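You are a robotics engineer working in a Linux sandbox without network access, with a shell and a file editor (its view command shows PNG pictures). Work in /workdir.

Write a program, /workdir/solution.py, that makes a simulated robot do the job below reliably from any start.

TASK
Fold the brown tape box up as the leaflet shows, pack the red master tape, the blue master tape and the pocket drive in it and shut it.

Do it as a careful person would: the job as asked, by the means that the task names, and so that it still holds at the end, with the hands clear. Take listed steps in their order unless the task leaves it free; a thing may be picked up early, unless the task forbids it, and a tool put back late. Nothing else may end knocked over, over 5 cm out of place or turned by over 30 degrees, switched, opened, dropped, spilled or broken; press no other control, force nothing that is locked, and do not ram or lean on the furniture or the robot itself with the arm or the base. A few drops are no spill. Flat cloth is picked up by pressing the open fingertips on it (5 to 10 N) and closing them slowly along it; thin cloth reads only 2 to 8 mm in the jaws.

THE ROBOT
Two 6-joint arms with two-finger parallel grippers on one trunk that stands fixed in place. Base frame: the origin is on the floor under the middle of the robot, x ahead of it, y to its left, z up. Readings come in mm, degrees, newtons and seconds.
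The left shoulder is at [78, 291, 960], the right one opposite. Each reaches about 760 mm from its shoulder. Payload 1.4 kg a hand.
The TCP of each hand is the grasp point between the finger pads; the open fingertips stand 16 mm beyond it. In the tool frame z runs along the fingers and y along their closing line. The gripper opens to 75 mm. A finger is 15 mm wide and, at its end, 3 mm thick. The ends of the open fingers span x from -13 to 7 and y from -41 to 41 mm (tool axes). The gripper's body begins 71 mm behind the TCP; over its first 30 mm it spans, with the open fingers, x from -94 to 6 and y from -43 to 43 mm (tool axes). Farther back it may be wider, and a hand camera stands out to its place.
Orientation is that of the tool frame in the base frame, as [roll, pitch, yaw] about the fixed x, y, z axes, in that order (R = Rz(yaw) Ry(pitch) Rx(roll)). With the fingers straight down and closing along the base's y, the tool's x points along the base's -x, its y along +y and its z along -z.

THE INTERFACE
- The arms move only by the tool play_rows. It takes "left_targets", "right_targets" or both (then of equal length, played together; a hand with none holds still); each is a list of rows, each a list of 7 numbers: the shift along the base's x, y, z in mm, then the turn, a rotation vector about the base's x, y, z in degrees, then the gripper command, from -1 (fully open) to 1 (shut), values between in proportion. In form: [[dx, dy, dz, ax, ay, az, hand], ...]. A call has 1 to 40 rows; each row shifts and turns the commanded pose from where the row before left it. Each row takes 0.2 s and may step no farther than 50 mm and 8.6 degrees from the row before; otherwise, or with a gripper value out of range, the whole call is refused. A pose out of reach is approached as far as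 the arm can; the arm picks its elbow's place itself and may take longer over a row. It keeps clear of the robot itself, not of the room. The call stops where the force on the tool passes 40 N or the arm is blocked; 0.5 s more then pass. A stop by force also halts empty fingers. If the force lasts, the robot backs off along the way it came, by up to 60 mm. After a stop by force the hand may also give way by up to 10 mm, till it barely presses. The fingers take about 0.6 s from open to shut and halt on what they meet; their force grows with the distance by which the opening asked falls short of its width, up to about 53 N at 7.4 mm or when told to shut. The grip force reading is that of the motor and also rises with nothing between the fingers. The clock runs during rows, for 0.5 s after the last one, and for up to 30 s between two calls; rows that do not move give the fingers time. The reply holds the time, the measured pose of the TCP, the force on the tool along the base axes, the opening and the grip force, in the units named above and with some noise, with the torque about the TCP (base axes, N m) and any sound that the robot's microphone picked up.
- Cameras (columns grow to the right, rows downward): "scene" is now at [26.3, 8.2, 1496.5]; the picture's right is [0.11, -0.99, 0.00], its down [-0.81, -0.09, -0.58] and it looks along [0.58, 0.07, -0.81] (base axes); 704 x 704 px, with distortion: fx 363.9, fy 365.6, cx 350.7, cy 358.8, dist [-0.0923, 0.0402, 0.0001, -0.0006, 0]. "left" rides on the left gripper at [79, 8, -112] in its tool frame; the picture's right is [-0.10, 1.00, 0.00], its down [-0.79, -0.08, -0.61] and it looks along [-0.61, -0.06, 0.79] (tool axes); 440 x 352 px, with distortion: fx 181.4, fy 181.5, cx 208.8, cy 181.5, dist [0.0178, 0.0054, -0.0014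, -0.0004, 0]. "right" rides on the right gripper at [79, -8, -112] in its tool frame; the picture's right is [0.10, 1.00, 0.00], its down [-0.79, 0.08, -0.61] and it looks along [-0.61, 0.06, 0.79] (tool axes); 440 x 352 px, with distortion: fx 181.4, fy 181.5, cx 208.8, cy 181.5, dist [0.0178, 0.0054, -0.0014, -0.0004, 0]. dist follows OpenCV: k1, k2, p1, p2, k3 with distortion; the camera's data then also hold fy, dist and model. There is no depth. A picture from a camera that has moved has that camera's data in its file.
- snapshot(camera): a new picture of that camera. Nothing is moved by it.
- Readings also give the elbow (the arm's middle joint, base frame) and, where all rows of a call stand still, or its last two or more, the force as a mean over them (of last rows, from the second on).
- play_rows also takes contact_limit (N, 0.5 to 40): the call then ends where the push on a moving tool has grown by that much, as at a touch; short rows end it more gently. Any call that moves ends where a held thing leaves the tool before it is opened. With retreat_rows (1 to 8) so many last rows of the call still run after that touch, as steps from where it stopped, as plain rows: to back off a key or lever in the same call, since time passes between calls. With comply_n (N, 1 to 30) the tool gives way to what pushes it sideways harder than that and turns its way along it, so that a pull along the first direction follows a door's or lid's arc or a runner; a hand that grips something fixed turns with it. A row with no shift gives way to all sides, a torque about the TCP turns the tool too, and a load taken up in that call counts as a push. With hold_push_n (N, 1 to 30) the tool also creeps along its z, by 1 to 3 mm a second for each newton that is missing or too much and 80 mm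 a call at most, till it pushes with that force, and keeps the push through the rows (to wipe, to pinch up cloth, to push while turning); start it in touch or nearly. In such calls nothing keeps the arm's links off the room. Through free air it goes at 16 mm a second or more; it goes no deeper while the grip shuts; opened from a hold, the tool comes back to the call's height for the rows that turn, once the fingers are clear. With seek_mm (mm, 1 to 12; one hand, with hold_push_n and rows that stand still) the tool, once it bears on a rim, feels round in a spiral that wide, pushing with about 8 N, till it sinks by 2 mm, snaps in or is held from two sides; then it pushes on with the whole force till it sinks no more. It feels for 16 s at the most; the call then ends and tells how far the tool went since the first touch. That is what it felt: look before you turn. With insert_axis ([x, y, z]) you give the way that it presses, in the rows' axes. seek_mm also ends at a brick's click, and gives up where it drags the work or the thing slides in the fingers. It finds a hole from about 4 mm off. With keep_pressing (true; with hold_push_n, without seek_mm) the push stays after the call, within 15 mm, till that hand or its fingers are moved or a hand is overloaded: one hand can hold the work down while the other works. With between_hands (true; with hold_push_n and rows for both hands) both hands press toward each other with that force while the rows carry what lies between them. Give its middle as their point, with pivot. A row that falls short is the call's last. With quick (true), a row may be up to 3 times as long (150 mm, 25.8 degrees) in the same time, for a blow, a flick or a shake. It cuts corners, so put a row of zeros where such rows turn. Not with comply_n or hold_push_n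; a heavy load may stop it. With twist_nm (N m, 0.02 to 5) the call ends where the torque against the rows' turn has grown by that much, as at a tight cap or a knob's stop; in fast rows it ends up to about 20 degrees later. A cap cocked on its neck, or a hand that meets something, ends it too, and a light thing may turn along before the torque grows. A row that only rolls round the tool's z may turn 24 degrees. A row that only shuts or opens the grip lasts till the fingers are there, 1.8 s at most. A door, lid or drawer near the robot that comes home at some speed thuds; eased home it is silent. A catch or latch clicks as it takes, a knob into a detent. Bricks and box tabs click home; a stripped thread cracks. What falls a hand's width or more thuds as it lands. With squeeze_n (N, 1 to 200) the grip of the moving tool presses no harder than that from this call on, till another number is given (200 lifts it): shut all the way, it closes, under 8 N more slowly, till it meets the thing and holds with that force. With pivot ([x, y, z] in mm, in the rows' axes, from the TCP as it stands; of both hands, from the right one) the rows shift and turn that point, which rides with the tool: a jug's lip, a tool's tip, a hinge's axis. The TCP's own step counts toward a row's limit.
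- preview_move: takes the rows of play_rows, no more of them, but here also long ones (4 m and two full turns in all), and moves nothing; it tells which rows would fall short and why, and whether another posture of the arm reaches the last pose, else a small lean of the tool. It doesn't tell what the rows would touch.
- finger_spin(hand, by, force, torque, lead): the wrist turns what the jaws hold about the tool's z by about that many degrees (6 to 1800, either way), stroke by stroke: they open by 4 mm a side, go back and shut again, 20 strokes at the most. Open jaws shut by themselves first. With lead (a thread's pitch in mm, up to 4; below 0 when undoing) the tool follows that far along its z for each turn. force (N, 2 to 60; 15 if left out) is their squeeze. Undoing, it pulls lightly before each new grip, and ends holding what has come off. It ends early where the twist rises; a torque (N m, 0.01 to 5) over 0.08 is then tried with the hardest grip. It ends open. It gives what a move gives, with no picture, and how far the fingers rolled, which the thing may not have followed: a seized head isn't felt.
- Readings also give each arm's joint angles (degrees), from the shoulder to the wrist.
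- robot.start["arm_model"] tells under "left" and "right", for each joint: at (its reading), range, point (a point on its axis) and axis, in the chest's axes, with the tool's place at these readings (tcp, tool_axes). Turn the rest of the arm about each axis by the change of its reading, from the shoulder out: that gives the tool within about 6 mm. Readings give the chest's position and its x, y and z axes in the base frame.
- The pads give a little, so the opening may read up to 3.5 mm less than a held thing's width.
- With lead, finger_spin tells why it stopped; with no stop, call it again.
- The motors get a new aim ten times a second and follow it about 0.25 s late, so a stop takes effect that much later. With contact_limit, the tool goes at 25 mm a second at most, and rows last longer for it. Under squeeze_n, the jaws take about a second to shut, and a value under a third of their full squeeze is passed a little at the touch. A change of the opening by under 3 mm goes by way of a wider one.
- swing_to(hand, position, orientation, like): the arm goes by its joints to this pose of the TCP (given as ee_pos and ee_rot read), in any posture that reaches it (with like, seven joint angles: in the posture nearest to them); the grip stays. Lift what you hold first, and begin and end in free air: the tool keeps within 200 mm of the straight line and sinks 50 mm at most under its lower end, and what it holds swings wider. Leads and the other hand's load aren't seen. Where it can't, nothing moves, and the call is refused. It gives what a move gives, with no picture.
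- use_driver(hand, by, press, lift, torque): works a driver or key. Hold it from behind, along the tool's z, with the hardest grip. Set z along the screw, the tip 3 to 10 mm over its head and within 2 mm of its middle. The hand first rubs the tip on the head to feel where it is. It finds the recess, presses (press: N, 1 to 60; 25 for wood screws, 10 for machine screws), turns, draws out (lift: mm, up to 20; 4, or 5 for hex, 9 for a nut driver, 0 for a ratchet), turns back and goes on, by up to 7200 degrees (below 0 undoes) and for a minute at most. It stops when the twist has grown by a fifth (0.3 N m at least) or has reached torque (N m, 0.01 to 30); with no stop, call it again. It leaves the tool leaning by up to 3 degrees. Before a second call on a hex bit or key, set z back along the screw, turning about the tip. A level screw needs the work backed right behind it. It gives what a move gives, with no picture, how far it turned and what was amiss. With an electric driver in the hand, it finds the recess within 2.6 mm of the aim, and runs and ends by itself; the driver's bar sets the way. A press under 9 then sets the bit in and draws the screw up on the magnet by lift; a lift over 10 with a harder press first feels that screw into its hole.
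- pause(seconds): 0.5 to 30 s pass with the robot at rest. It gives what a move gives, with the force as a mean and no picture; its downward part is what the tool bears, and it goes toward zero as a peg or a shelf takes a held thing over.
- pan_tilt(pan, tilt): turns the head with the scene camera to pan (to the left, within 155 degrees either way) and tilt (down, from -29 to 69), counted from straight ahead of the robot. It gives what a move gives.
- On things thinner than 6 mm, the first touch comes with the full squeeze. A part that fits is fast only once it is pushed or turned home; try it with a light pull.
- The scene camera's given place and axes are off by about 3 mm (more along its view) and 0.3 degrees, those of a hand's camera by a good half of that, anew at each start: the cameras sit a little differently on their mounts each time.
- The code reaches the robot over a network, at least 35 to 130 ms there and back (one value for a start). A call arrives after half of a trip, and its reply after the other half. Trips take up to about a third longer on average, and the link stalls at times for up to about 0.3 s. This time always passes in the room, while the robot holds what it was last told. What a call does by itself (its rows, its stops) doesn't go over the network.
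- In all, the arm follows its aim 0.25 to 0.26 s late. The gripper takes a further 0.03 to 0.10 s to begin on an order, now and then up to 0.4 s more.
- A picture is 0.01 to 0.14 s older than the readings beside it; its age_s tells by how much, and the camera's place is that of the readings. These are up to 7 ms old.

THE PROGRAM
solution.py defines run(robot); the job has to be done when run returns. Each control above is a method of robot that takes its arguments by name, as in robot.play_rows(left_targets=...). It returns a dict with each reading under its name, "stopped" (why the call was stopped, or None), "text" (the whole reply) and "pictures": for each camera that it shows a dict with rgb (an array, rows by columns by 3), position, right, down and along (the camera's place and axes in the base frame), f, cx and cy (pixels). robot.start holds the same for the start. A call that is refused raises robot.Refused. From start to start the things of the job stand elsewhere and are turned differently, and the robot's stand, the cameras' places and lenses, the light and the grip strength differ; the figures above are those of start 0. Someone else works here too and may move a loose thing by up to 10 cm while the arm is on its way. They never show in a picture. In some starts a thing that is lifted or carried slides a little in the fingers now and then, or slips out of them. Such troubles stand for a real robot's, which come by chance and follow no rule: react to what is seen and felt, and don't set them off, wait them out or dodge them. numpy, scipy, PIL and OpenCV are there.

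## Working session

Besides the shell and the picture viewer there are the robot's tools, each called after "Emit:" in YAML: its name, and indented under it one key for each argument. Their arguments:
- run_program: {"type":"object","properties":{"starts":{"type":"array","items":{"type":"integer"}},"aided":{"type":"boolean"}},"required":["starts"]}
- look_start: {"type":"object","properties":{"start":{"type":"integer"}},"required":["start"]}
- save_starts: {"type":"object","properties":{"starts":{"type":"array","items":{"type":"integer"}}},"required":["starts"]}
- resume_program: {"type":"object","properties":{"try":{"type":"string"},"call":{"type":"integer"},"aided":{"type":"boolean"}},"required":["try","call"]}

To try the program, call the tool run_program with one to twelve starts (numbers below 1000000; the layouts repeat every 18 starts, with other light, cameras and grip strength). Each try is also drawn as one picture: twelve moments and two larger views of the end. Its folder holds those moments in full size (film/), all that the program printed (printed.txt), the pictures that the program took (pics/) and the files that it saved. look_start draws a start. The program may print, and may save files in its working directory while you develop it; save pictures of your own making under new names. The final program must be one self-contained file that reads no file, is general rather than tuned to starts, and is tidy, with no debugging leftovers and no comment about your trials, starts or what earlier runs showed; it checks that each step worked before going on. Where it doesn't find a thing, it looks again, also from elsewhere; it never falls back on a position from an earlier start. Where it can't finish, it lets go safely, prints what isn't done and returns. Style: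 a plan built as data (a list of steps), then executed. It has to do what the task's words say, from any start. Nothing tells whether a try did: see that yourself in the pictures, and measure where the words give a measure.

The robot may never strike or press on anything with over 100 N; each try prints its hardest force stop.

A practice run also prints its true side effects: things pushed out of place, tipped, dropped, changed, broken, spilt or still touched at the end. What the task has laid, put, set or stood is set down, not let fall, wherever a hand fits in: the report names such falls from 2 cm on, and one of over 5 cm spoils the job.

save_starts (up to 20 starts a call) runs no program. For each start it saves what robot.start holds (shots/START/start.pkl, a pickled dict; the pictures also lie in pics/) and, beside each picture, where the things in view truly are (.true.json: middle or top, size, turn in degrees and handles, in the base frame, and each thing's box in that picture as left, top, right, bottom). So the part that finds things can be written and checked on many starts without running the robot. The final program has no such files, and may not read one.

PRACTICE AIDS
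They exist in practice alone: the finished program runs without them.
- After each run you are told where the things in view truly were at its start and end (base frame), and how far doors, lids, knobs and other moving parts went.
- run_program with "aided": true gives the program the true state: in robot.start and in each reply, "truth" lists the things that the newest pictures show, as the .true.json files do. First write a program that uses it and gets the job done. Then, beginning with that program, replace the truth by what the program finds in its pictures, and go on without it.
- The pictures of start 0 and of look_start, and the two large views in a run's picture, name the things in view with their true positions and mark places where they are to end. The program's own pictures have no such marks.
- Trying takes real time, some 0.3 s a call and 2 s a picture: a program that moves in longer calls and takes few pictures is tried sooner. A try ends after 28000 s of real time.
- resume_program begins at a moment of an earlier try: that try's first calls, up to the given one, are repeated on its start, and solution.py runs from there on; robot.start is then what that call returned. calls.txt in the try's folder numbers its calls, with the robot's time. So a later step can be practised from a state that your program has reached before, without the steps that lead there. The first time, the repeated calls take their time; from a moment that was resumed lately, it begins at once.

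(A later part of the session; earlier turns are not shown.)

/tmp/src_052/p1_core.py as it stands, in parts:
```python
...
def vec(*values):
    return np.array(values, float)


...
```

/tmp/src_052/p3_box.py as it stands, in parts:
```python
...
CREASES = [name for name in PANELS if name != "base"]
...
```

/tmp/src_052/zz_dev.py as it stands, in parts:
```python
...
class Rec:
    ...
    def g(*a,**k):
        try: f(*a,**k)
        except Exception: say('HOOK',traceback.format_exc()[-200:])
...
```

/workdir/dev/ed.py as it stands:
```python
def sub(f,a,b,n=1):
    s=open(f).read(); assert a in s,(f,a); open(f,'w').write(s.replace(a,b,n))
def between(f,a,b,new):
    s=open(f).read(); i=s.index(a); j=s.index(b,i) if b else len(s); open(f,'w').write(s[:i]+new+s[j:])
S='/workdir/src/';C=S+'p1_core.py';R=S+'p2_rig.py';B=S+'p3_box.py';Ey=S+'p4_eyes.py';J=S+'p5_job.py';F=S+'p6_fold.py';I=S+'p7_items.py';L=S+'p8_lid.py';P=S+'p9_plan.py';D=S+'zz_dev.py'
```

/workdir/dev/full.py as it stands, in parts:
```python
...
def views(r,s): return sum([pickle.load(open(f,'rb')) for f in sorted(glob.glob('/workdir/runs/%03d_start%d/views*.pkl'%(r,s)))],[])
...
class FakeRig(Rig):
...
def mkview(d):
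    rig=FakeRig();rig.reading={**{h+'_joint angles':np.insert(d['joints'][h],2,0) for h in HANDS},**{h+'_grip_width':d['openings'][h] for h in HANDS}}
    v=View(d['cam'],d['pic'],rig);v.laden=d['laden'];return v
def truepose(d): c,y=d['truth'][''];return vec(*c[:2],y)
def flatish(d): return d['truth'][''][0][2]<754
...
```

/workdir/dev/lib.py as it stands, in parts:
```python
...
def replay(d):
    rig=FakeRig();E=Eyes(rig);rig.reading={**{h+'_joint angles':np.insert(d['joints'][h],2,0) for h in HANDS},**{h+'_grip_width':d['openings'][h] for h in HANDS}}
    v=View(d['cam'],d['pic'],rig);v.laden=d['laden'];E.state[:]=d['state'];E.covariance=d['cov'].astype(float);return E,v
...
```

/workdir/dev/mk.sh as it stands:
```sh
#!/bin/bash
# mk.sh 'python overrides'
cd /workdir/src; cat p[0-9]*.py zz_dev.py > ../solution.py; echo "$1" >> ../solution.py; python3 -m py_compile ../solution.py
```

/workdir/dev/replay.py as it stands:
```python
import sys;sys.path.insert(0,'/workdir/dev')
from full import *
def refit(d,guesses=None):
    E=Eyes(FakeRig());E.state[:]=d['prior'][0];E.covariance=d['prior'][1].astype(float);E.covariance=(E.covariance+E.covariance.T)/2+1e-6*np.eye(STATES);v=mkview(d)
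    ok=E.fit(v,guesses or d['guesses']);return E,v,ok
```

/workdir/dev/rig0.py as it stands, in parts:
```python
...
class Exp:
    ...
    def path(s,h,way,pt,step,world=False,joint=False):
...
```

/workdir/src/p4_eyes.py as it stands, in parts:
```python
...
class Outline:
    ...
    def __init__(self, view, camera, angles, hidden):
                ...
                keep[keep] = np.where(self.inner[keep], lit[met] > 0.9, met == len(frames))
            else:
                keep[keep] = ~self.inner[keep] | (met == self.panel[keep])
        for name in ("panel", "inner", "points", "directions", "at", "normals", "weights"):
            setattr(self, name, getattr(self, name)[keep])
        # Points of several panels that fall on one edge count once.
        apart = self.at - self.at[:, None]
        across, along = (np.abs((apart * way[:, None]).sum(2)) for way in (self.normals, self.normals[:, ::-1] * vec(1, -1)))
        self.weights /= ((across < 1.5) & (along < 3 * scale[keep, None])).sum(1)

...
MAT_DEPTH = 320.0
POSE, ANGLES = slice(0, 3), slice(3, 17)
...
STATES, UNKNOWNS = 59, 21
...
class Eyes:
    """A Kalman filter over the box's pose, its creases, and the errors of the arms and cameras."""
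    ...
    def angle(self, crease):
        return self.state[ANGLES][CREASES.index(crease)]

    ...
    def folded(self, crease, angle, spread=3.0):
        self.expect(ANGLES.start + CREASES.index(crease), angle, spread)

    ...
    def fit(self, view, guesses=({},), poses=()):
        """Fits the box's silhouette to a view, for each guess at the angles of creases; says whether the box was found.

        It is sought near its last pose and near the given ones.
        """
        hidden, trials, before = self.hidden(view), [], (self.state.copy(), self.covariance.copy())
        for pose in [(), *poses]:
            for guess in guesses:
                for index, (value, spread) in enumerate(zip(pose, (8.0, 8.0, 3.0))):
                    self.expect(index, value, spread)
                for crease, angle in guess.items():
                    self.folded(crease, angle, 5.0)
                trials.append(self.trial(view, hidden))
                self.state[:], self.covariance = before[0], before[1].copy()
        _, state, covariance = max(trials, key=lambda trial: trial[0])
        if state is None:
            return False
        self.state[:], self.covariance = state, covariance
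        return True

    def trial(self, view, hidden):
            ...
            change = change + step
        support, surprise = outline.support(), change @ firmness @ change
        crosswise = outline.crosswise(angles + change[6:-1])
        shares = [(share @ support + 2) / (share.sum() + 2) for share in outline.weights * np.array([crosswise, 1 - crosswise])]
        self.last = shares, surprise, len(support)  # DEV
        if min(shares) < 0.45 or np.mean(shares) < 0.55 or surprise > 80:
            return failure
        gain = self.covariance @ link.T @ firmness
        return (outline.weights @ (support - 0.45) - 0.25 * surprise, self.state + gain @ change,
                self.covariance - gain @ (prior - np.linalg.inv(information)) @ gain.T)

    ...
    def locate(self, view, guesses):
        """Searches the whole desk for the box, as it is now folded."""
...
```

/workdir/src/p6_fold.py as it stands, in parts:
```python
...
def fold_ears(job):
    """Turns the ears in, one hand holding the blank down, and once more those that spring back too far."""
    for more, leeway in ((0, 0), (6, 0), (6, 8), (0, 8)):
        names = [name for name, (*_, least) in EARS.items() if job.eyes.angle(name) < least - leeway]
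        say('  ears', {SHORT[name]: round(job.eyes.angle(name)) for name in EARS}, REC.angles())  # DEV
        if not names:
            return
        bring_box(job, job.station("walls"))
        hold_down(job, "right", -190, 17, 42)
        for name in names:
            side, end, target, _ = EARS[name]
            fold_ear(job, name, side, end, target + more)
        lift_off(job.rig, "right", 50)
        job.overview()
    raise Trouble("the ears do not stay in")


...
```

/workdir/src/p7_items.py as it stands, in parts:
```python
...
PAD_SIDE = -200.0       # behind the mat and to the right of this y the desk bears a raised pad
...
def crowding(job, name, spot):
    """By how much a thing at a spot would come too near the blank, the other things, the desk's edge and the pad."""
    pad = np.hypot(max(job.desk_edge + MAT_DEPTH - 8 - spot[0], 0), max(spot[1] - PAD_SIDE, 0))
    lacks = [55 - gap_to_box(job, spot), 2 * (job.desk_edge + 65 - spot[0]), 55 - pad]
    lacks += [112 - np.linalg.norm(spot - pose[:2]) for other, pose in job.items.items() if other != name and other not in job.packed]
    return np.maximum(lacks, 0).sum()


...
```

```bash
cd /workdir; cat > /tmp/e6.py <<'E'
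import sys;sys.path.insert(0,'/workdir/dev')
from ed import *
sub(I,'''    pad = np.hypot(max(job.desk_edge + MAT_DEPTH - 8 - spot[0], 0), max(spot[1] - PAD_SIDE, 0))
''','''    outside = vec(job.desk_edge + MAT_DEPTH - 8 - spot[0], spot[1] - PAD_SIDE)
    pad = np.linalg.norm(np.maximum(outside, 0)) + 2 * min(outside.max(), 0)
''')
E
python3 /tmp/e6.py; dev/mk.sh 'OVERRIDE=2;ATTEMPTS=2;STOP=2'; for s in 2 7 13 17; do python3 dev/dry.py $s >/dev/null; echo $s $(grep -E " drag |Trace" /tmp/dry/log.txt | sed 's/.*drag //' | tr -d '.' | tr -s ' '); done
cat > /tmp/t2.py <<'E'
import sys;sys.path.insert(0,'/workdir/dev')
from replay import *
from multiprocessing import Pool
def one(s):
    V=[d for d in views(52,s) if 'found' in d and flatish(d)];out=[]
    for d in V[::2]:
        if d['tag']=='overview': 
            E=Eyes(FakeRig());E.state[:]=d['prior'][0];E.covariance=d['prior'][1].astype(float);E.covariance=(E.covariance+E.covariance.T)/2+1e-6*np.eye(STATES);v=mkview(d);ok=E.locate(v,d['guesses'])
        else: E,v,ok=refit(d)
        t=d['tag'];tp=truepose(d)
        a=(E.angle(t)-d['truth'][t],d['state'][ANGLES][CREASES.index(t)]-d['truth'][t]) if t in CREASES and t in d['truth'] else (0,0)
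        out.append((d['cam']=='scene',ok,d['found'],abs(a[0]),abs(a[1]),np.abs(E.pose-d['state'][:3]).max(),d['n'],s))
    return out
cv2.setNumThreads(1)
R=np.array(sum(Pool(2).map(one,[68,20,63,66]),[]),float)
for sc in (0,1):
    r=R[R[:,0]==sc];print(sc,len(r),'ok new/old',r[:,1].sum(),r[:,2].sum(),'angle err>4 new/old',(r[:,3]>4).sum(),(r[:,4]>4).sum(),'>8',(r[:,3]>8).sum(),(r[:,4]>8).sum(),'pose change>4',r[r[:,5]>4][:,5:].tolist())
E
time OMP_NUM_THREADS=1 python3 /tmp/t2.py
```

```text
2 pocket drive [ 609 -185 33] [-108 62 0]
7 pocket drive [ 621 -168 -153] [-121 -32 0]
13 pocket drive [ 591 -269 -122] [-121 32 0]
17 pocket drive [ 731 -131 126] [-121 -32 0] pocket drive [ 610 -163 126] [-121 -32 0]
0 137 ok new/old 135.0 135.0 angle err>4 new/old 14 10 >8 11 8 pose change>4 [[6.1859456107781625, 76.0, 68.0], [4.653424823319597, 134.0, 20.0]]
1 90 ok new/old 87.0 84.0 angle err>4 new/old 15 17 >8 7 9 pose change>4 [[5.17497051970571, 255.0, 68.0], [4.514968468667917, 571.0, 68.0], [4.080141898776958, 208.0, 20.0], [7.205147411390158, 229.0, 20.0], [12.840527746616829, 171.0, 63.0], [312.90681086655616, 352.0, 63.0], [312.96863480075166, 359.0, 63.0]]
real	0m48.527s
user	1m31.950s
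sys	0m3.816s
```

```bash
cd /workdir; cat > /tmp/t3.py <<'E'
import sys;sys.path.insert(0,'/workdir/dev')
from replay import *
from multiprocessing import Pool
def one(s):
    V=[d for d in views(52,s) if 'found' in d and flatish(d) and d['tag'] in CREASES and d['cam']!='scene'];out=[]
    for d in V:
        E,v,ok=refit(d);t=d['tag'];tr=d['truth'].get(t,0);old=d['state'][ANGLES][CREASES.index(t)]
        if max(abs(E.angle(t)-tr),abs(old-tr))>4: out.append('%d #%d %s true %.0f new %.0f old %.0f %s %s'%(s,d['n'],t,tr,E.angle(t),old,[round(g[t]) for g in d['guesses']],'' if ok else 'FAIL'))
    return out,len(V)
cv2.setNumThreads(1)
R=Pool(2).map(one,[68,20,63,66,18,71]);print('\n'.join(sum([r[0] for r in R],[])),sum(r[1] for r in R))
E
OMP_NUM_THREADS=1 python3 /tmp/t3.py
```

```text
68 #66 far side true 77 new 70 old 77 [38, 48, 72] 
68 #76 far side true 85 new 87 old 98 [82, 77, 95] 
68 #280 far wing true 6 new 12 old 6 [8, 18] 
68 #290 far wing true 6 new 14 old 7 [10, 20] 
68 #394 far wing true 12 new 18 old 14 [27, 37, 72] 
68 #555 flap true 14 new 12 old 6 [4, 14] 
68 #586 flap true 101 new 104 old 105 [82, 76, 95] 
20 #101 far side true 18 new 9 old 9 [8, 18] 
20 #123 far side true 76 new 50 old 76 [41, 51, 72] 
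20 #134 far side true 79 new 80 old 89 [76, 88] 
20 #362 far wing true 3 new 4 old 8 [5, 15] 
20 #399 far wing true 12 new 24 old 15 [31, 41, 72] 
20 #502 far wing true 10 new 19 old 10 [15, 25] 
20 #522 far wing true 10 new 19 old 10 [14, 24] 
20 #547 far wing true 10 new 18 old 13 [14, 24] 
20 #557 far wing true 10 new 20 old 9 [17, 27] 
20 #712 flap true 18 new 5 old 7 [4, 14] 
63 #86 far side true 76 new 70 old 78 [45, 55, 72] 
63 #96 far side true 86 new 96 old 97 [82, 78, 95] 
63 #173 near side true 85 new 87 old 98 [82, 75, 95] 
66 #41 far side true 8 new 15 old 6 [7, 17] 
66 #83 far side true 77 new 94 old 86 [82, 77, 95] 
66 #88 far side true 77 new 94 old 96 [82, 77, 95] 
66 #98 far side true 77 new 82 old 82 [82, 77, 95] 
66 #103 far side true 77 new 96 old 98 [82, 77, 95] 
66 #113 far side true 77 new 91 old 92 [82, 77, 95] 
66 #118 far side true 77 new 94 old 96 [82, 77, 95] 
66 #141 near side true 0 new 1 old 11 [4, 14] 
18 #130 far side true 78 new 85 old 85 [74, 86] 
18 #135 far side true 78 new 78 old 99 [74, 86] FAIL
18 #145 far side true 78 new 83 old 88 [82, 78, 95] 
18 #150 far side true 78 new 78 old 98 [82, 78, 95] FAIL
71 #70 far side true 4 new 11 old 9 [4, 14] 
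71 #102 far side true 75 new 71 old 77 [35, 45, 72] 
71 #112 far side true 75 new 77 old 92 [82, 77, 95]  173
```

```bash
cd /workdir; cat > /tmp/t4.py <<'E'
import sys;sys.path.insert(0,'/workdir/dev')
import full,replay
from replay import *
from multiprocessing import Pool
src=open('/workdir/src/p4_eyes.py').read()
V=[]
for f in sorted(glob.glob('/workdir/runs/05[0-2]_*/views00.pkl')):
    r,s=map(int,re.findall(r'\d+',f.split('/')[-2]))
    V+=[dict(d,id=(r,s)) for d in views(r,s) if 'found' in d and 'prior' in d and flatish(d) and d['tag'] in CREASES]
def one(cfg):
    sp,sw,pile=cfg;s=src.replace('self.folded(crease, angle, 5.0)','self.folded(crease, angle, %s)'%sp).replace('- 0.25 * surprise','- %s * surprise'%sw)
    if not pile: s=s.replace('self.weights /= ((across','((across')
    exec(s,full.__dict__);replay.Eyes=full.Eyes;out=[]
    for d in V:
        t=d['tag'];g=[x for x in d['guesses'] if x[t]!=95 or len(d['guesses'])==1];E,v,ok=refit(d,g);tr=d['truth'].get(t,0)
        out.append((d['cam']=='scene',tr>52,abs(E.angle(t)-tr),ok))
    o=np.array(out,float);txt=str(cfg)
    for sc in (0,1):
        for st in (0,1):
            e=o[(o[:,0]==sc)&(o[:,1]==st)];txt+=' | %s%s n%d >4:%d >8:%d f%d'%('hs'[sc],'ls'[st],len(e),(e[:,2]>4).sum(),(e[:,2]>8).sum(),(e[:,3]==0).sum())
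    return txt
cv2.setNumThreads(1)
for t in Pool(2).imap(one,[(7,.1,0),(7,.1,1),(5,.1,1),(7,.25,1),(9,.1,1),(5,.1,0)]): print(t,flush=True)
E
time OMP_NUM_THREADS=1 python3 /tmp/t4.py
```

```text
(7, 0.1, 0) | hl n327 >4:14 >8:7 f2 | hs n125 >4:20 >8:10 f12 | sl n326 >4:86 >8:59 f0 | ss n135 >4:46 >8:30 f18
(7, 0.1, 1) | hl n327 >4:10 >8:6 f2 | hs n125 >4:19 >8:11 f14 | sl n326 >4:85 >8:54 f0 | ss n135 >4:41 >8:29 f17
(5, 0.1, 1) | hl n327 >4:28 >8:12 f2 | hs n125 >4:19 >8:10 f16 | sl n326 >4:93 >8:54 f0 | ss n135 >4:41 >8:23 f18
(7, 0.25, 1) | hl n327 >4:9 >8:6 f2 | hs n125 >4:19 >8:11 f14 | sl n326 >4:88 >8:53 f0 | ss n135 >4:41 >8:29 f17
(9, 0.1, 1) | hl n327 >4:8 >8:4 f2 | hs n125 >4:19 >8:10 f14 | sl n326 >4:78 >8:43 f0 | ss n135 >4:42 >8:29 f17
(5, 0.1, 0) | hl n327 >4:27 >8:10 f2 | hs n125 >4:21 >8:8 f13 | sl n326 >4:91 >8:53 f0 | ss n135 >4:49 >8:28 f18
real	8m58.438s
user	17m40.565s
sys	0m2.684s
```

```bash
cd /workdir; sed -i 's/self.folded(crease, angle, 5.0)/self.folded(crease, angle, 8.5)/; s/- 0.25 \* surprise/- 0.2 * surprise/' src/p4_eyes.py; grep -n "folded(crease, angle\|\* surprise" src/p4_eyes.py; cp -r src /tmp/src_053; dev/mk.sh 'OVERRIDE=2;ATTEMPTS=3'; python3 dev/dry.py 4 9 | cut -c1-300
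```

```text
252:                    self.folded(crease, angle, 8.5)
298:        return (outline.weights @ (support - 0.45) - 0.2 * surprise, self.state + gain @ change,
4  955 dragbox fS:53 nS:43 fW:53 nW:43 fl:53 put put put {'lock_front:r': [3, 0], 'raise_lid:l': [5, 0]}
9  993 drag put put fS:53 nS:45 fW:53 nW:43 fl:53 put put put {'lock_front:r': [4, 0], 'raise_lid:l': [5, 0]}
```

Emit:
run_program:
  starts: [18,20,63,66,68,71]
  aided: true

```text
start 18: the program ran to its end; ended at 1491 s after 824 calls; force stops 0; side effects: tape box on the floor; picture: runs/053_start18/film.png
truly, at the start (base frame, mm): brown tape box middle [473.0, 196.0, 751.0], turned -17.0 degrees; master tape middle [379.0, -229.0, 758.0], turned -100.0 degrees; brown tape box inside top [474.0, 197.0, 753.0], turned -17.0 degrees; master tape middle [735.0, -82.0, 758.0], turned -60.0 degrees; pocket drive middle [519.0, -97.0, 758.0], turned 22.0 degrees; brown tape box left front ear middle [325.0, 113.0, 751.0], turned to -0.0 degrees (shut 90.0, open 0.0); brown tape box left side middle [361.0, 230.0, 751.0], turned to 0.0 degrees (shut 90.0, open 0.0); brown tape box front wall middle [437.0, 79.0, 751.0], turned to -0.0 degrees (shut 90.0, open 0.0); brown tape box wall top middle [428.0, 51.0, 751.0], turned to 0.0 degrees (shut 90.0, open 0.0); brown tape box inner wall middle [420.0, 24.0, 751.0], turned to 0.0 degrees (shut 90.0, open 0.0); brown tape box left back ear middle [398.0, 347.0, 751.0], turned to 0.0 degrees (shut 90.0, open 0.0); brown tape box right front ear middle [548.0, 44.0, 751.0], turned to -0.0 degrees (shut 90.0, open 0.0); brown tape box back wall middle [509.0, 312.0, 751.0], turned to -0.0 degrees (shut 90.0, open 0.0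); brown tape box right side middle [585.0, 161.0, 751.0], turned to 0.0 degrees (shut 90.0, open 0.0); brown tape box right back ear middle [621.0, 277.0, 751.0], turned to 0.0 degrees (shut 90.0, open 0.0); brown tape box left lid wing middle [443.0, 459.0, 751.0], turned to 0.0 degrees (shut 90.0, open 0.0)
truly, at the end (base frame, mm): brown tape box middle [256.0, 246.0, 104.0], turned -79.0 degrees; master tape middle [379.0, -229.0, 758.0], turned -100.0 degrees; master tape middle [384.0, -391.0, 758.0], turned 0.0 degrees; pocket drive middle [462.0, -312.0, 758.0], turned 1.0 degrees
truly, parts that move: brown tape box left front ear turns from 90 (shut) to 0 (open) degrees: -0 at the start, -7.7 to 151.5 on the way, 89.6 at the end; brown tape box left side turns from 90 (shut) to 0 (open) degrees: 0 at the start, 0 to 138.3 on the way, 90.6 at the end; brown tape box front wall turns from 90 (shut) to 0 (open) degrees: -0 at the start, -3.7 to 91.6 on the way, 89.5 at the end; brown tape box wall top turns from 90 (shut) to 0 (open) degrees: 0 at the start, -0.1 to 99.3 on the way, 81.1 at the end; brown tape box inner wall turns from 90 (shut) to 0 (open) degrees: 0 at the start, 0 to 109.5 on the way, 98 at the end; brown tape box left back ear turns from 90 (shut) to 0 (open) degrees: 0 at the start, -7.7 to 164.4 on the way, 92.4 at the end; brown tape box right front ear turns from 90 (shut) to 0 (open) degrees: -0 at the start, -1.2 to 152 on the way, 89.6 at the end; brown tape box back wall turns from 90 (shut) to 0 (open) degrees: -0 at the start, -2.1 to 1.5 on the way, -0 at the end
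trouble: the inner wall did not lock
trouble: the inner wall did not lock
trouble: the box is not to be seen by the scene camera
trouble: the box is not to be seen by the scene camera
trouble: the box is not to be seen by the scene camera
Not done: fold up the far wing; fold up the near wing; fold up the flap; pack the red tape; pack the blue tape; pack the pocket drive; shut the lid (the box is not to be seen by the scene camera).

start 20: the program ran to its end; ended at 292 s after 153 calls; force stops 0; side effects: none; picture: runs/053_start20/film.png
truly, at the start (base frame, mm): brown tape box middle [396.0, 18.0, 751.0], turned 31.0 degrees; master tape middle [401.0, -340.0, 758.0], turned -48.0 degrees; brown tape box inside top [395.0, 19.0, 753.0], turned 31.0 degrees; master tape middle [438.0, -197.0, 761.0], turned -91.0 degrees; pocket drive middle [609.0, -185.0, 758.0], turned 33.0 degrees; brown tape box left back ear middle [234.0, 63.0, 751.0], turned to 0.0 degrees (shut 90.0, open 0.0); brown tape box left side middle [295.0, -42.0, 751.0], turned to 0.0 degrees (shut 90.0, open 0.0); brown tape box back wall middle [334.0, 123.0, 751.0], turned to -0.0 degrees (shut 90.0, open 0.0); brown tape box left lid wing middle [180.0, 172.0, 751.0], turned to 0.0 degrees (shut 90.0, open 0.0); brown tape box lid middle [274.0, 224.0, 751.0], turned to 0.0 degrees (shut 90.0, open 0.0); brown tape box left front ear middle [358.0, -147.0, 751.0], turned to 0.0 degrees (shut 90.0, open 0.0); brown tape box right back ear middle [435.0, 182.0, 751.0], turned to 0.0 degrees (shut 90.0, open 0.0); brown tape box front wall middle [459.0, -87.0, 752.0], turned to 0.0 degrees (shut 90.0, open 0.0); brown tape box right side middle [497.0, 78.0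, 752.0], turned to -0.0 degrees (shut 90.0, open 0.0); brown tape box wall top middle [473.0, -112.0, 752.0], turned to -0.0 degrees (shut 90.0, open 0.0); brown tape box right lid wing middle [365.0, 281.0, 751.0], turned to 0.0 degrees (shut 90.0, open 0.0)
truly, at the end (base frame, mm): brown tape box middle [356.0, 62.0, 751.0], turned 30.0 degrees; master tape middle [401.0, -340.0, 758.0], turned -48.0 degrees; brown tape box inside top [355.0, 63.0, 753.0], turned 30.0 degrees; master tape middle [309.0, -248.0, 758.0], turned 0.0 degrees; pocket drive middle [446.0, -226.0, 758.0], turned -1.0 degrees; brown tape box left side middle [255.0, 3.0, 752.0], turned to 0.2 degrees (shut 90.0, open 0.0); brown tape box left front ear middle [316.0, -103.0, 752.0], turned to 0.3 degrees (shut 90.0, open 0.0); brown tape box left back ear middle [194.0, 108.0, 752.0], turned to 0.1 degrees (shut 90.0, open 0.0); brown tape box front wall middle [418.0, -44.0, 752.0], turned to 0.1 degrees (shut 90.0, open 0.0); brown tape box back wall middle [295.0, 167.0, 752.0], turned to 0.0 degrees (shut 90.0, open 0.0); brown tape box wall top middle [432.0, -69.0, 752.0], turned to -0.0 degrees (shut 90.0, open 0.0); brown tape box right side middle [436.0, 108.0, 777.0], turned to 87.4 degrees (shut 90.0, open 0.0); brown tape box inner wall middle [446.0, -94.0, 752.0], turned to -0.0 degrees (shut 90.0, open 0.0); brown tape box right front ear middle [504.0, 7.0, 777.0], turned to -16.2 degrees (shut 90.0, open 0.0); brown tape box right back ear middle [383.0, 216.0, 777.0], turned to -16.1 degrees (shut 90.0, open 0.0); brown tape box left lid wing middle [142.0, 218.0, 752.0], turned to -0.0 degrees (shut 90.0, open 0.0)
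truly, parts that move: brown tape box left back ear turns from 90 (shut) to 0 (open) degrees: 0 at the start, 0 to 0.1 on the way, 0.1 at the end; brown tape box left side turns from 90 (shut) to 0 (open) degrees: 0 at the start, 0 to 0.2 on the way, 0.2 at the end; brown tape box back wall turns from 90 (shut) to 0 (open) degrees: -0 at the start, -0 to 0.1 on the way, 0 at the end; brown tape box left lid wing turns from 90 (shut) to 0 (open) degrees: 0 at the start, 0 to 0 on the way, -0 at the end; brown tape box lid turns from 90 (shut) to 0 (open) degrees: 0 at the start, -0.1 to 0 on the way, -0.1 at the end; brown tape box left front ear turns from 90 (shut) to 0 (open) degrees: 0 at the start, 0 to 0.3 on the way, 0.3 at the end; brown tape box right back ear turns from 90 (shut) to 0 (open) degrees: 0 at the start, -39 to 0.2 on the way, -16.1 at the end; brown tape box front wall turns from 90 (shut) to 0 (open) degrees: 0 at the start, 0 to 0.4 on the way, 0.1 at the end
trouble: the box is not to be seen by the scene camera
trouble: the box is not to be seen by the scene camera
trouble: the box is not to be seen by the scene camera
Not done: fold up the near side; fold in the ears; roll and lock the front wall; fold up the far wing; fold up the near wing; fold up the flap; pack the red tape; pack the blue tape; pack the pocket drive; shut the lid (the box is not to be seen by the scene camera).

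start 63: the program ran to its end; ended at 1334 s after 736 calls; force stops 0; side effects: none; picture: runs/053_start63/film.png
truly, at the start (base frame, mm): brown tape box middle [299.0, 153.0, 751.0], turned -14.0 degrees; master tape middle [229.0, -148.0, 758.0], turned -53.0 degrees; brown tape box inside top [300.0, 154.0, 753.0], turned -14.0 degrees; master tape middle [291.0, -273.0, 758.0], turned -155.0 degrees; pocket drive middle [460.0, -122.0, 758.0], turned -17.0 degrees; brown tape box inner wall middle [256.0, -22.0, 751.0], turned to 0.0 degrees (shut 90.0, open 0.0); brown tape box front wall middle [270.0, 34.0, 751.0], turned to -0.0 degrees (shut 90.0, open 0.0); brown tape box wall top middle [263.0, 6.0, 751.0], turned to -0.0 degrees (shut 90.0, open 0.0); brown tape box right side middle [413.0, 125.0, 751.0], turned to 0.0 degrees (shut 90.0, open 0.0); brown tape box right front ear middle [384.0, 6.0, 751.0], turned to -0.0 degrees (shut 90.0, open 0.0); brown tape box left side middle [185.0, 181.0, 751.0], turned to 0.0 degrees (shut 90.0, open 0.0); brown tape box left front ear middle [156.0, 61.0, 751.0], turned to -0.0 degrees (shut 90.0, open 0.0); brown tape box back wall middle [328.0, 271.0, 751.0], turned to -0.0 degrees (shut 90.0, open 0.0); brown tape box right back ear middle [442.0, 243.0, 751.0], turned to 0.0 degrees (shut 90.0, open 0.0); brown tape box left back ear middle [215.0, 299.0, 751.0], turned to 0.0 degrees (shut 90.0, open 0.0); brown tape box lid middle [356.0, 385.0, 751.0], turned to 0.0 degrees (shut 90.0, open 0.0)
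truly, at the end (base frame, mm): brown tape box middle [403.0, 8.0, 751.0], turned 0.0 degrees; master tape middle [440.0, -23.0, 761.0], turned 91.0 degrees; brown tape box inside top [403.0, 10.0, 753.0], turned 0.0 degrees; master tape middle [362.0, -25.0, 761.0], turned -90.0 degrees; pocket drive middle [395.0, 59.0, 761.0], turned -1.0 degrees; brown tape box left back ear middle [340.0, 101.0, 777.0], turned to 89.5 degrees (shut 90.0, open 0.0)
truly, parts that move: brown tape box inner wall turns from 90 (shut) to 0 (open) degrees: 0 at the start, -0.1 to 110.4 on the way, 97.5 at the end; brown tape box front wall turns from 90 (shut) to 0 (open) degrees: -0 at the start, -7.9 to 91.5 on the way, 89.5 at the end; brown tape box wall top turns from 90 (shut) to 0 (open) degrees: -0 at the start, -0.2 to 98.4 on the way, 81.6 at the end; brown tape box right side turns from 90 (shut) to 0 (open) degrees: 0 at the start, 0 to 145.5 on the way, 89.6 at the end; brown tape box right front ear turns from 90 (shut) to 0 (open) degrees: -0 at the start, -25.7 to 152.2 on the way, 89.6 at the end; brown tape box left side turns from 90 (shut) to 0 (open) degrees: 0 at the start, 0 to 145.8 on the way, 90 at the end; brown tape box left front ear turns from 90 (shut) to 0 (open) degrees: -0 at the start, -26.2 to 152.6 on the way, 89.6 at the end; brown tape box back wall turns from 90 (shut) to 0 (open) degrees: -0 at the start, -1.6 to 90.5 on the way, 87.6 at the end
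trouble: a move was stopped: row 1 (row 1: the arm would meet the other arm; short by 5.0 mm and 1.0 degrees)
trouble: the inner wall did not lock
The box is folded, packed and shut.

start 66: the program ran to its end; ended at 721 s after 397 calls; force stops 0; side effects: none; picture: runs/053_start66/film.png
truly, at the start (base frame, mm): brown tape box middle [363.0, 146.0, 751.0], turned -14.0 degrees; master tape middle [302.0, -277.0, 758.0], turned 100.0 degrees; brown tape box inside top [363.0, 148.0, 753.0], turned -14.0 degrees; master tape middle [303.0, -181.0, 758.0], turned 171.0 degrees; pocket drive middle [416.0, -202.0, 758.0], turned 146.0 degrees; brown tape box left front ear middle [220.0, 55.0, 751.0], turned to -0.0 degrees (shut 90.0, open 0.0); brown tape box front wall middle [334.0, 28.0, 751.0], turned to -0.0 degrees (shut 90.0, open 0.0); brown tape box wall top middle [327.0, 0.0, 751.0], turned to -0.0 degrees (shut 90.0, open 0.0); brown tape box inner wall middle [320.0, -28.0, 751.0], turned to 0.0 degrees (shut 90.0, open 0.0); brown tape box left side middle [249.0, 174.0, 751.0], turned to 0.0 degrees (shut 90.0, open 0.0); brown tape box right front ear middle [448.0, 0.0, 751.0], turned to -0.0 degrees (shut 90.0, open 0.0); brown tape box right side middle [477.0, 119.0, 751.0], turned to 0.0 degrees (shut 90.0, open 0.0); brown tape box left back ear middle [278.0, 292.0, 751.0], turned to 0.0 degrees (shut 90.0, open 0.0); brown tape box back wall middle [391.0, 265.0, 751.0], turned to -0.0 degrees (shut 90.0, open 0.0); brown tape box right back ear middle [505.0, 237.0, 751.0], turned to 0.0 degrees (shut 90.0, open 0.0); brown tape box lid middle [419.0, 379.0, 751.0], turned to 0.0 degrees (shut 90.0, open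 0.0)
truly, at the end (base frame, mm): brown tape box middle [405.0, 132.0, 751.0], turned 8.0 degrees; master tape middle [302.0, -277.0, 758.0], turned 100.0 degrees; brown tape box inside top [404.0, 134.0, 753.0], turned 8.0 degrees; master tape middle [303.0, -181.0, 758.0], turned 171.0 degrees; pocket drive middle [416.0, -202.0, 758.0], turned 146.0 degrees; brown tape box left lid wing middle [264.0, 357.0, 752.0], turned to 0.3 degrees (shut 90.0, open 0.0); brown tape box lid flap middle [355.0, 481.0, 752.0], turned to 0.1 degrees (shut 90.0, open 0.0); brown tape box lid middle [371.0, 369.0, 752.0], turned to -0.1 degrees (shut 90.0, open 0.0); brown tape box left back ear middle [327.0, 214.0, 779.0], turned to 93.3 degrees (shut 90.0, open 0.0); brown tape box back wall middle [387.0, 253.0, 752.0], turned to 0.1 degrees (shut 90.0, open 0.0); brown tape box right lid wing middle [476.0, 388.0, 752.0], turned to 0.1 degrees (shut 90.0, open 0.0); brown tape box right back ear middle [456.0, 234.0, 779.0], turned to 90.7 degrees (shut 90.0, open 0.0); brown tape box left side middle [312.0, 119.0, 777.0], turned to 85.4 degrees (shut 90.0, open 0.0)
truly, parts that move: brown tape box left front ear turns from 90 (shut) to 0 (open) degrees: -0 at the start, -24.5 to 152.5 on the way, 86.6 at the end; brown tape box front wall turns from 90 (shut) to 0 (open) degrees: -0 at the start, -1.5 to 91.6 on the way, 53 at the end; brown tape box wall top turns from 90 (shut) to 0 (open) degrees: -0 at the start, -0.2 to 99.1 on the way, 41.9 at the end; brown tape box inner wall turns from 90 (shut) to 0 (open) degrees: 0 at the start, 0 to 138.7 on the way, 73.6 at the end; brown tape box left side turns from 90 (shut) to 0 (open) degrees: 0 at the start, 0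 to 145.4 on the way, 85.4 at the end; brown tape box right front ear turns from 90 (shut) to 0 (open) degrees: -0 at the start, -18.2 to 151.6 on the way, 85.2 at the end; brown tape box right side turns from 90 (shut) to 0 (open) degrees: 0 at the start, 0 to 143.4 on the way, 85.7 at the end; brown tape box left back ear turns from 90 (shut) to 0 (open) degrees: 0 at the start, -24.5 to 164.6 on the way, 93.3 at the end
trouble: the inner wall did not lock
trouble: the inner wall did not lock
trouble: the inner wall did not lock
Not done: roll and lock the front wall; fold up the far wing; fold up the near wing; fold up the flap; pack the red tape; pack the blue tape; pack the pocket drive; shut the lid (the inner wall did not lock).

start 68: the program ran to its end; ended at 676 s after 377 calls; force stops 2, the hardest at 40 N; side effects: none; picture: runs/053_start68/film.png
truly, at the start (base frame, mm): brown tape box middle [331.0, 69.0, 751.0], turned 7.0 degrees; master tape middle [359.0, -167.0, 760.0], turned -66.0 degrees; brown tape box inside top [331.0, 70.0, 753.0], turned 7.0 degrees; master tape middle [283.0, -289.0, 758.0], turned 136.0 degrees; pocket drive middle [508.0, -250.0, 760.0], turned 91.0 degrees; brown tape box left side middle [215.0, 54.0, 751.0], turned to -0.0 degrees (shut 90.0, open 0.0); brown tape box front wall middle [347.0, -53.0, 751.0], turned to -0.0 degrees (shut 90.0, open 0.0); brown tape box left front ear middle [231.0, -68.0, 751.0], turned to -0.0 degrees (shut 90.0, open 0.0); brown tape box back wall middle [316.0, 190.0, 751.0], turned to 0.0 degrees (shut 90.0, open 0.0); brown tape box left back ear middle [200.0, 175.0, 751.0], turned to 0.0 degrees (shut 90.0, open 0.0); brown tape box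 wall top middle [350.0, -81.0, 751.0], turned to -0.0 degrees (shut 90.0, open 0.0); brown tape box right side middle [448.0, 83.0, 751.0], turned to -0.0 degrees (shut 90.0, open 0.0); brown tape box inner wall middle [354.0, -110.0, 751.0], turned to 0.0 degrees (shut 90.0, open 0.0); brown tape box right front ear middle [463.0, -38.0, 751.0], turned to -0.0 degrees (shut 90.0, open 0.0); brown tape box right back ear middle [432.0, 204.0, 751.0], turned to 0.0 degrees (shut 90.0, open 0.0); brown tape box lid middle [302.0, 306.0, 751.0], turned to 0.0 degrees (shut 90.0, open 0.0)
truly, at the end (base frame, mm): brown tape box middle [407.0, 161.0, 752.0], turned 7.0 degrees; master tape middle [387.0, -230.0, 758.0], turned -2.0 degrees; brown tape box inside top [406.0, 163.0, 753.0], turned 7.0 degrees; master tape middle [283.0, -289.0, 758.0], turned 136.0 degrees; pocket drive middle [508.0, -250.0, 760.0], turned 91.0 degrees; brown tape box left lid wing middle [269.0, 388.0, 752.0], turned to 0.1 degrees (shut 90.0, open 0.0); brown tape box lid flap middle [361.0, 510.0, 752.0], turned to 0.0 degrees (shut 90.0, open 0.0); brown tape box lid middle [376.0, 398.0, 751.0], turned to 0.0 degrees (shut 90.0, open 0.0); brown tape box left back ear middle [325.0, 243.0, 783.0], turned to 93.1 degrees (shut 90.0, open 0.0); brown tape box back wall middle [391.0, 282.0, 752.0], turned to -0.0 degrees (shut 90.0, open 0.0); brown tape box right lid wing middle [481.0, 416.0, 752.0], turned to 0.1 degrees (shut 90.0, open 0.0); brown tape box right back ear middle [460.0, 263.0, 780.0], turned to 88.5 degrees (shut 90.0, open 0.0); brown tape box left side middle [310.0, 148.0, 776.0], turned to 75.8 degrees (shut 90.0, open 0.0); brown tape box right side middle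 [500.0, 173.0, 777.0], turned to 83.0 degrees (shut 90.0, open 0.0)
truly, parts that move: brown tape box left side turns from 90 (shut) to 0 (open) degrees: -0 at the start, -0 to 134.3 on the way, 75.8 at the end; brown tape box front wall turns from 90 (shut) to 0 (open) degrees: -0 at the start, -3.9 to 91.5 on the way, 60.7 at the end; brown tape box left front ear turns from 90 (shut) to 0 (open) degrees: -0 at the start, -0.5 to 151.5 on the way, 85.9 at the end; brown tape box back wall turns from 90 (shut) to 0 (open) degrees: 0 at the start, -0.7 to 1.6 on the way, -0 at the end; brown tape box left back ear turns from 90 (shut) to 0 (open) degrees: 0 at the start, -0.5 to 164.5 on the way, 93.1 at the end; brown tape box wall top turns from 90 (shut) to 0 (open) degrees: -0 at the start, -0.2 to 94.9 on the way, 30.6 at the end; brown tape box right side turns from 90 (shut) to 0 (open) degrees: -0 at the start, -0 to 148.6 on the way, 83 at the end; brown tape box inner wall turns from 90 (shut) to 0 (open) degrees: 0 at the start, -5.6 to 12.5 on the way, -0.2 at the end
trouble: the inner wall did not lock
trouble: a move was stopped: stopped in row 4 (right hand): the force on the tool passed its limit at 40 N (the readings are from after the stop); the commanded pose is now the measured one
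trouble: the inner wall did not lock
Not done: roll and lock the front wall; fold up the far wing; fold up the near wing; fold up the flap; pack the red tape; pack the blue tape; pack the pocket drive; shut the lid (the inner wall did not lock).

start 71: the program ran to its end; ended at 1536 s after 834 calls; force stops 0; side effects: none; picture: runs/053_start71/film.png
truly, at the start (base frame, mm): brown tape box middle [497.0, 71.0, 751.0], turned 4.0 degrees; master tape middle [485.0, -302.0, 758.0], turned -7.0 degrees; brown tape box inside top [496.0, 73.0, 753.0], turned 4.0 degrees; master tape middle [592.0, -222.0, 758.0], turned 120.0 degrees; pocket drive middle [731.0, -131.0, 758.0], turned 126.0 degrees; brown tape box left side middle [380.0, 63.0, 751.0], turned to 0.0 degrees (shut 90.0, open 0.0); brown tape box left back ear middle [372.0, 185.0, 751.0], turned to 0.0 degrees (shut 90.0, open 0.0); brown tape box left front ear middle [388.0, -59.0, 751.0], turned to -0.0 degrees (shut 90.0, open 0.0); brown tape box inner wall middle [509.0, -108.0, 751.0], turned to 0.0 degrees (shut 90.0, open 0.0); brown tape box wall top middle [507.0, -79.0, 751.0], turned to -0.0 degrees (shut 90.0, open 0.0); brown tape box left lid wing middle [373.0, 306.0, 751.0], turned to 0.0 degrees (shut 90.0, open 0.0); brown tape box front wall middle [505.0, -51.0, 751.0], turned to -0.0 degrees (shut 90.0, open 0.0); brown tape box back wall middle [488.0, 193.0, 751.0], turned to -0.0 degrees (shut 90.0, open 0.0); brown tape box lid middle [480.0, 310.0, 751.0], turned to 0.0 degrees (shut 90.0, open 0.0); brown tape box right front ear middle [622.0, -43.0, 751.0], turned to -0.0 degrees (shut 90.0, open 0.0); brown tape box right side middle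 [613.0, 79.0, 751.0], turned to 0.0 degrees (shut 90.0, open 0.0)
truly, at the end (base frame, mm): brown tape box middle [423.0, 7.0, 751.0], turned -1.0 degrees; master tape middle [459.0, -28.0, 761.0], turned 89.0 degrees; brown tape box inside top [423.0, 9.0, 753.0], turned -1.0 degrees; master tape middle [383.0, -27.0, 761.0], turned 88.0 degrees; pocket drive middle [418.0, 58.0, 761.0], turned -2.0 degrees; brown tape box left back ear middle [362.0, 102.0, 777.0], turned to 89.5 degrees (shut 90.0, open 0.0)
truly, parts that move: brown tape box left side turns from 90 (shut) to 0 (open) degrees: 0 at the start, 0 to 139.1 on the way, 90.4 at the end; brown tape box left back ear turns from 90 (shut) to 0 (open) degrees: 0 at the start, -9.3 to 164.9 on the way, 89.5 at the end; brown tape box left front ear turns from 90 (shut) to 0 (open) degrees: -0 at the start, -9.3 to 151.7 on the way, 89.6 at the end; brown tape box inner wall turns from 90 (shut) to 0 (open) degrees: 0 at the start, 0 to 110.9 on the way, 97.6 at the end; brown tape box wall top turns from 90 (shut) to 0 (open) degrees: -0 at the start, -0.2 to 96.4 on the way, 81.6 at the end; brown tape box left lid wing turns from 90 (shut) to 0 (open) degrees: 0 at the start, 0 to 156.6 on the way, 89.3 at the end; brown tape box front wall turns from 90 (shut) to 0 (open) degrees: -0 at the start, -5.8 to 91.5 on the way, 89.5 at the end; brown tape box back wall turns from 90 (shut) to 0 (open) degrees: -0 at the start, -2 to 90.5 on the way, 87.6 at the end
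trouble: the inner wall did not lock
trouble: the inner wall did not lock
The box is folded, packed and shut.
```

View /workdir/runs/053_start63/film.png

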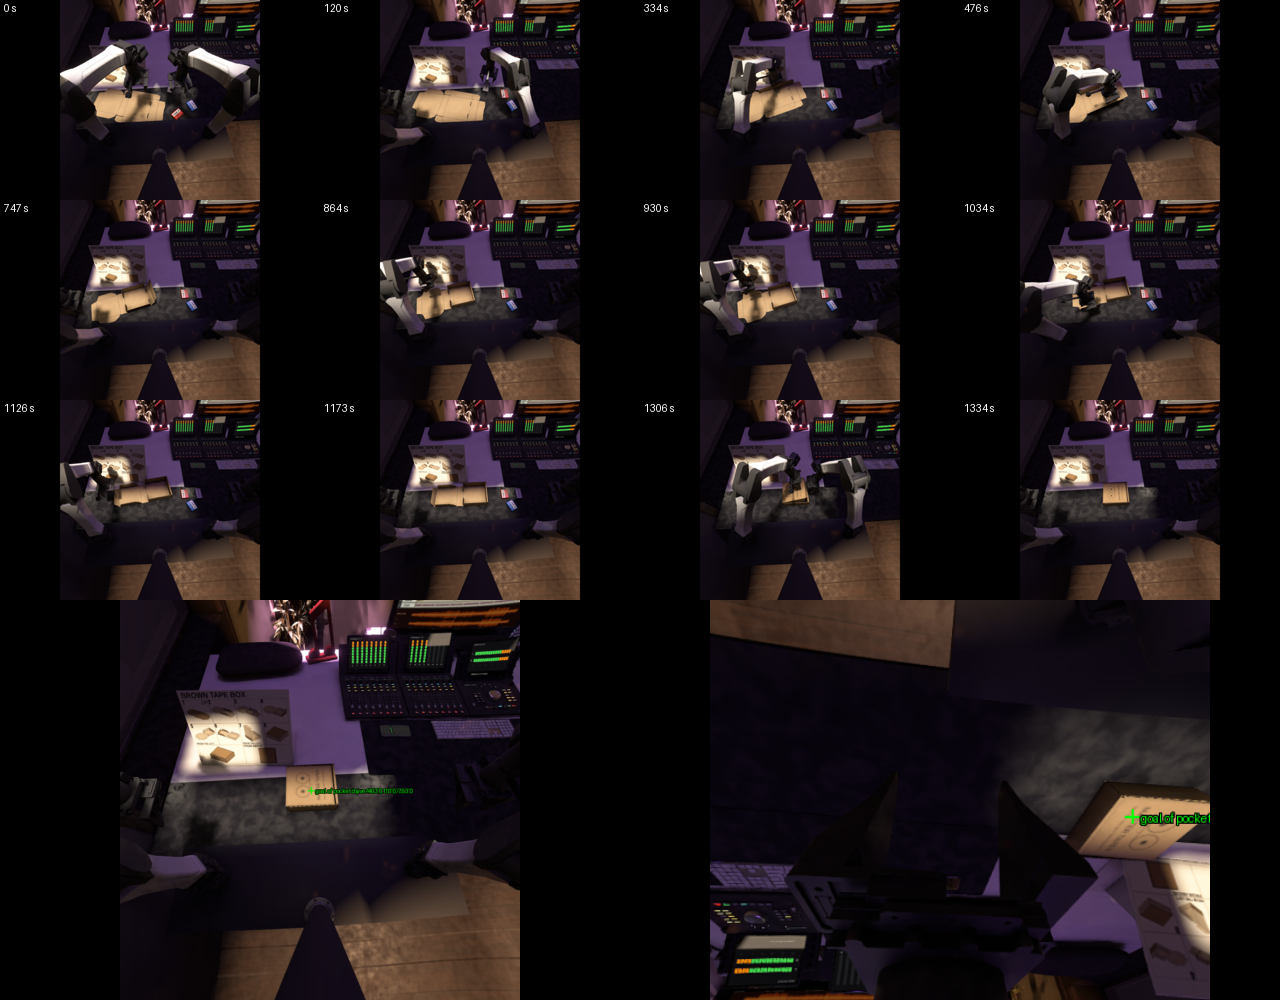

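```bash
cd /workdir; for s in 63 71; do echo "--- $s"; sed -n '/===== pack the red/,$p' runs/053_start$s/log.txt | cut -c1-200; done
```

```text
--- 63
#635 ===== pack the red tape t=1153 fl=69
#638 look r FAILED   0.55 0.50 s2 n279 d[ 0.1 -1.6 -0.3] 
#638 look r    0.63 0.51 s2 n318 d[-2.3 -2.1 -0.3] 
#643 look s  overview  0.36 0.36 s0 n603 d[-1.1 -0.9  0.1] 
#643   moved box(403,16,0)0/0 
#646 look s  overview  0.36 0.35 s0 n601 d[-1.3 -1.7  0.2] 
#649 item r red tape 0.66 [ 395. -234.    0.] [-2.  -3.6  0. ]
#652 grasp r want [  -7 -248    6] is [  -7 -248    6] F [-1  1  1] w57 IW=98 
#659 put r want [ 39 -36   9] is [ 39 -36  11] F [1 0 4] w57  
#662 item r red tape 0.62 [443. -18.  90.] [ 1.9 -2.6 -1. ]
#662   packed red tape [array([ 38., -31.,  10., -89.]), array([-112., -289.,    7.,   25.]), array([  -7., -365.,    7.,   -1.])]
#662 ===== pack the blue tape t=1201 
#668 item r blue tape 0.64 [ 291. -277.   26.] [ 0.1 -4.3  1. ]
#671 grasp r want [-111 -292    6] is [-111 -292    6] F [0 0 1] w57  
#676 look r    0.89 0.58 s1 n215 d[-1.3  0.4  0. ] 
#678 put r want [-39 -36   9] is [-40 -35  10] F [0 1 4] w57  
#681 item r blue tape 0.62 [358. -16.  93.] [-4.  -0.4  3. ]
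#681   packed blue tape [array([ 38., -31.,  10., -89.]), array([-40., -32.,  10., -90.]), array([  -6., -365.,    7.,   -1.])]
#681 ===== pack the pocket drive t=1233 box(402,16,0)0/0 nS=90
#687 item r pocket drive 0.67 [ 394. -356.  180.] [-1.8 -6.6  1. ]
#690 grasp r want [  -4 -371    6] is [  -5 -371    5] F [1 0 1] w49  
#697 put r want [-5 47  9] is [-6 47  9] F [-3 -2  2] w49  
#700 item r pocket drive 0.55 [394.  63.   0.] [-0.1 -2.8  1. ]
#700   packed pocket drive [array([ 38., -31.,  10., -89.]), array([-40., -32.,  10., -90.]), array([-8., 50., 10., -1.])]
#700 ===== shut the lid t=1264 
#704 clamp r want [  0 -94  32] is [ -1 -96  27] F [-1 -1  6] w8 box(402,15,0)0/0  
#708 flap up l want [-20 223 208] is [-22 229 205] F [ 1  0 -1] w2 box(401,16,1)1/0 lid=13 fl=58 
#709 flap off l want [-20 323 147] is [-19 325 147] F [1 1 0] w40 box(404,17,0)-1/0 lid=-1 fl=66 
#710 under l want [-10 300  26] is [-10 301  25] F [ 1  1 -1] w0  
#711 118 l want [-10  28 189] is [ -8  28 188] F [-2  2  0] w0 lid=30 
#713 horn r want [  0 -90  54] is [  1 -90  54] F [0 1 2] w40 box(404,13,0)0/0  
#714 160 l want [-10 -45 108] is [-10 -44 105] F [0 1 2] w0 lid=70 
#717 swept r want [  0 -90  54] is [  1 -93  52] F [-1  1  3] w40 box(403,11,0)0/0 BW=85 lid=74 fl=87 
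#720 f[0. 0.] l want [-10 -50  96] is [-10 -45  93] F [2 1 4] w0 box(403,10,0)0/0 lid=78 fl=96 
#721 f[0. 0.] l want [-10 -53  83] is [-10 -46  67] F [ 1 -1  3] w0 BW=87 lid=88 fl=100 
#722 f[0. 4.] l want [-10 -53  83] is [-12 -50  71] F [-2  2  0] w0  
#723 f[0. 8.] l want [-10 -53  83] is [-10 -56  79] F [-2  1  0] w0  
#724 f[0. 8.] l want [-10 -55  72] is [-10 -56  72] F [1 0 1] w0  
#724 tucked r want [  0 -90  54] is [  1 -93  52] F [-1  1  3] w40  
#727 out r want [   0 -132   96] is [   1 -132   96] F [-2  1  0] w40 box(403,7,0)0/0 fl=91 
#728 press l want [-10 -56  56] is [-11 -47  47] F [ 0  0 14] w0 box(403,8,0)0/0 lid=94 fl=85 
#729 off l want [-10 -56 116] is [ -8 -54 115] F [ 0  0 -1] w0  
#734 look s  overview  0.34 0.28 s2 n559 d[-3.1 -0.8  0.1] 
#736 END nBE=90
#736 wall 1011 sim 1334.0
--- 71
#733 ===== pack the red tape t=1348 fl=69
#741   moved box(423,12,1)-1/0 
#744 item s blue tape 0.46 [ 465. -413.  174.] [10.7  0.4 -7. ]
#747 item r red tape 0.70 [ 491. -301.  173.] [5.8 1.2 0. ]
#750 grasp r want [  65 -317    6] is [  65 -317    5] F [0 0 1] w57  
#757 put r want [ 39 -36   9] is [ 37 -35   7] F [2 1 2] w57 box(423,12,0)-1/0  
#760 item r red tape 0.62 [468. -13.  92.] [8.3 7.7 3. ]
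#760   packed red tape [array([ 38., -32.,  10., -90.]), array([  38., -424.,    7.,    2.]), array([ 152., -214.,    7.,  -53.])]
#760 ===== pack the blue tape t=1399 
#763 item s blue tape 0.47 [ 464. -413.  173.] [10.4 -0.1 -8. ]
#766 item r blue tape 0.70 [ 460. -414.    1.] [ 5.9 -0.6  0. ]
#769 grasp r want [  34 -430    6] is [  34 -430    6] F [0 0 1] w57  
#776 put r want [-39 -36   9] is [-41 -35   9] F [2 1 2] w57  
#779 item r blue tape 0.62 [387. -14.  89.] [4.2 6.3 0. ]
#779   packed blue tape [array([ 38., -32.,  10., -90.]), array([-39., -33.,  10., -90.]), array([ 152., -214.,    7.,  -53.])]
#779 ===== pack the pocket drive t=1430 
#785 item r pocket drive 0.80 [ 577. -203.  126.] [6.  1.8 0. ]
#788 grasp r want [ 151 -220    6] is [ 149 -220    3] F [0 0 1] w49  
#795 put r want [-5 47  9] is [-6 50  9] F [ 0 -1  3] w49  
#798 item r pocket drive 0.47 [421.  65.  -2.] [ 4.3  2.1 -1. ]
#798   packed pocket drive [array([ 38., -32.,  10., -90.]), array([-39., -33.,  10., -90.]), array([-7., 51., 10.,  0.])]
#798 ===== shut the lid t=1465 
#802 clamp r want [  0 -94  32] is [ -1 -96  28] F [0 1 5] w9  
#806 flap up l want [-20 222 207] is [-23 226 205] F [3 0 0] w2 box(423,11,1)-1/0 lid=13 fl=65 
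#807 flap off l want [-20 317 147] is [-21 316 147] F [-1  0 -2] w40 box(424,13,0)-1/0 lid=-1 fl=69 
#808 under l want [-10 300  26] is [-12 298  26] F [ 1  2 -1] w0 box(424,12,0)-1/0 BW=15 
#809 118 l want [-10  28 189] is [-11  25 190] F [2 0 1] w0 BW=90 lid=29 
#811 horn r want [  0 -90  54] is [  0 -90  54] F [0 2 4] w40 box(424,10,0)-1/0  
#812 160 l want [-10 -45 108] is [-12 -47 106] F [1 1 2] w0 lid=71 
#815 swept r want [  0 -90  54] is [  0 -92  52] F [-1  1  3] w40 box(424,8,0)-1/0 BW=86 lid=74 fl=87 
#818 f[0. 0.] l want [-10 -50  96] is [-12 -47  92] F [-1  1  2] w0 lid=80 fl=96 
#819 f[0. 1.] l want [-10 -53  83] is [-13 -48  69] F [1 0 3] w0 nS=90 BW=87 lid=88 fl=100 
#820 f[0. 4.] l want [-10 -53  83] is [-15 -51  71] F [ 3 -2  1] w0 box(424,7,0)-1/0  
#821 f[0. 8.] l want [-10 -53  83] is [-14 -59  79] F [ 3 -1 -2] w0  
#822 f[0. 8.] l want [-10 -55  72] is [-13 -59  73] F [1 0 1] w0  
#822 tucked r want [  0 -90  54] is [  0 -93  52] F [0 2 3] w40  
#825 out r want [   0 -132   96] is [  -2 -132   94] F [ 1  0 -1] w40 box(424,5,0)-1/0 fl=91 
#826 press l want [-10 -56  56] is [-16 -50  48] F [ 1 -1 14] w0 box(423,7,0)-1/0 lid=94 fl=85 
#827 off l want [-10 -56 116] is [-12 -57 114] F [-1  2  0] w0  
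#832 look s  overview  0.42 0.51 s7 n561 d[4.8 5.6 0. ] 
#834 END nBE=90
#834 wall 1113 sim 1535.7
```

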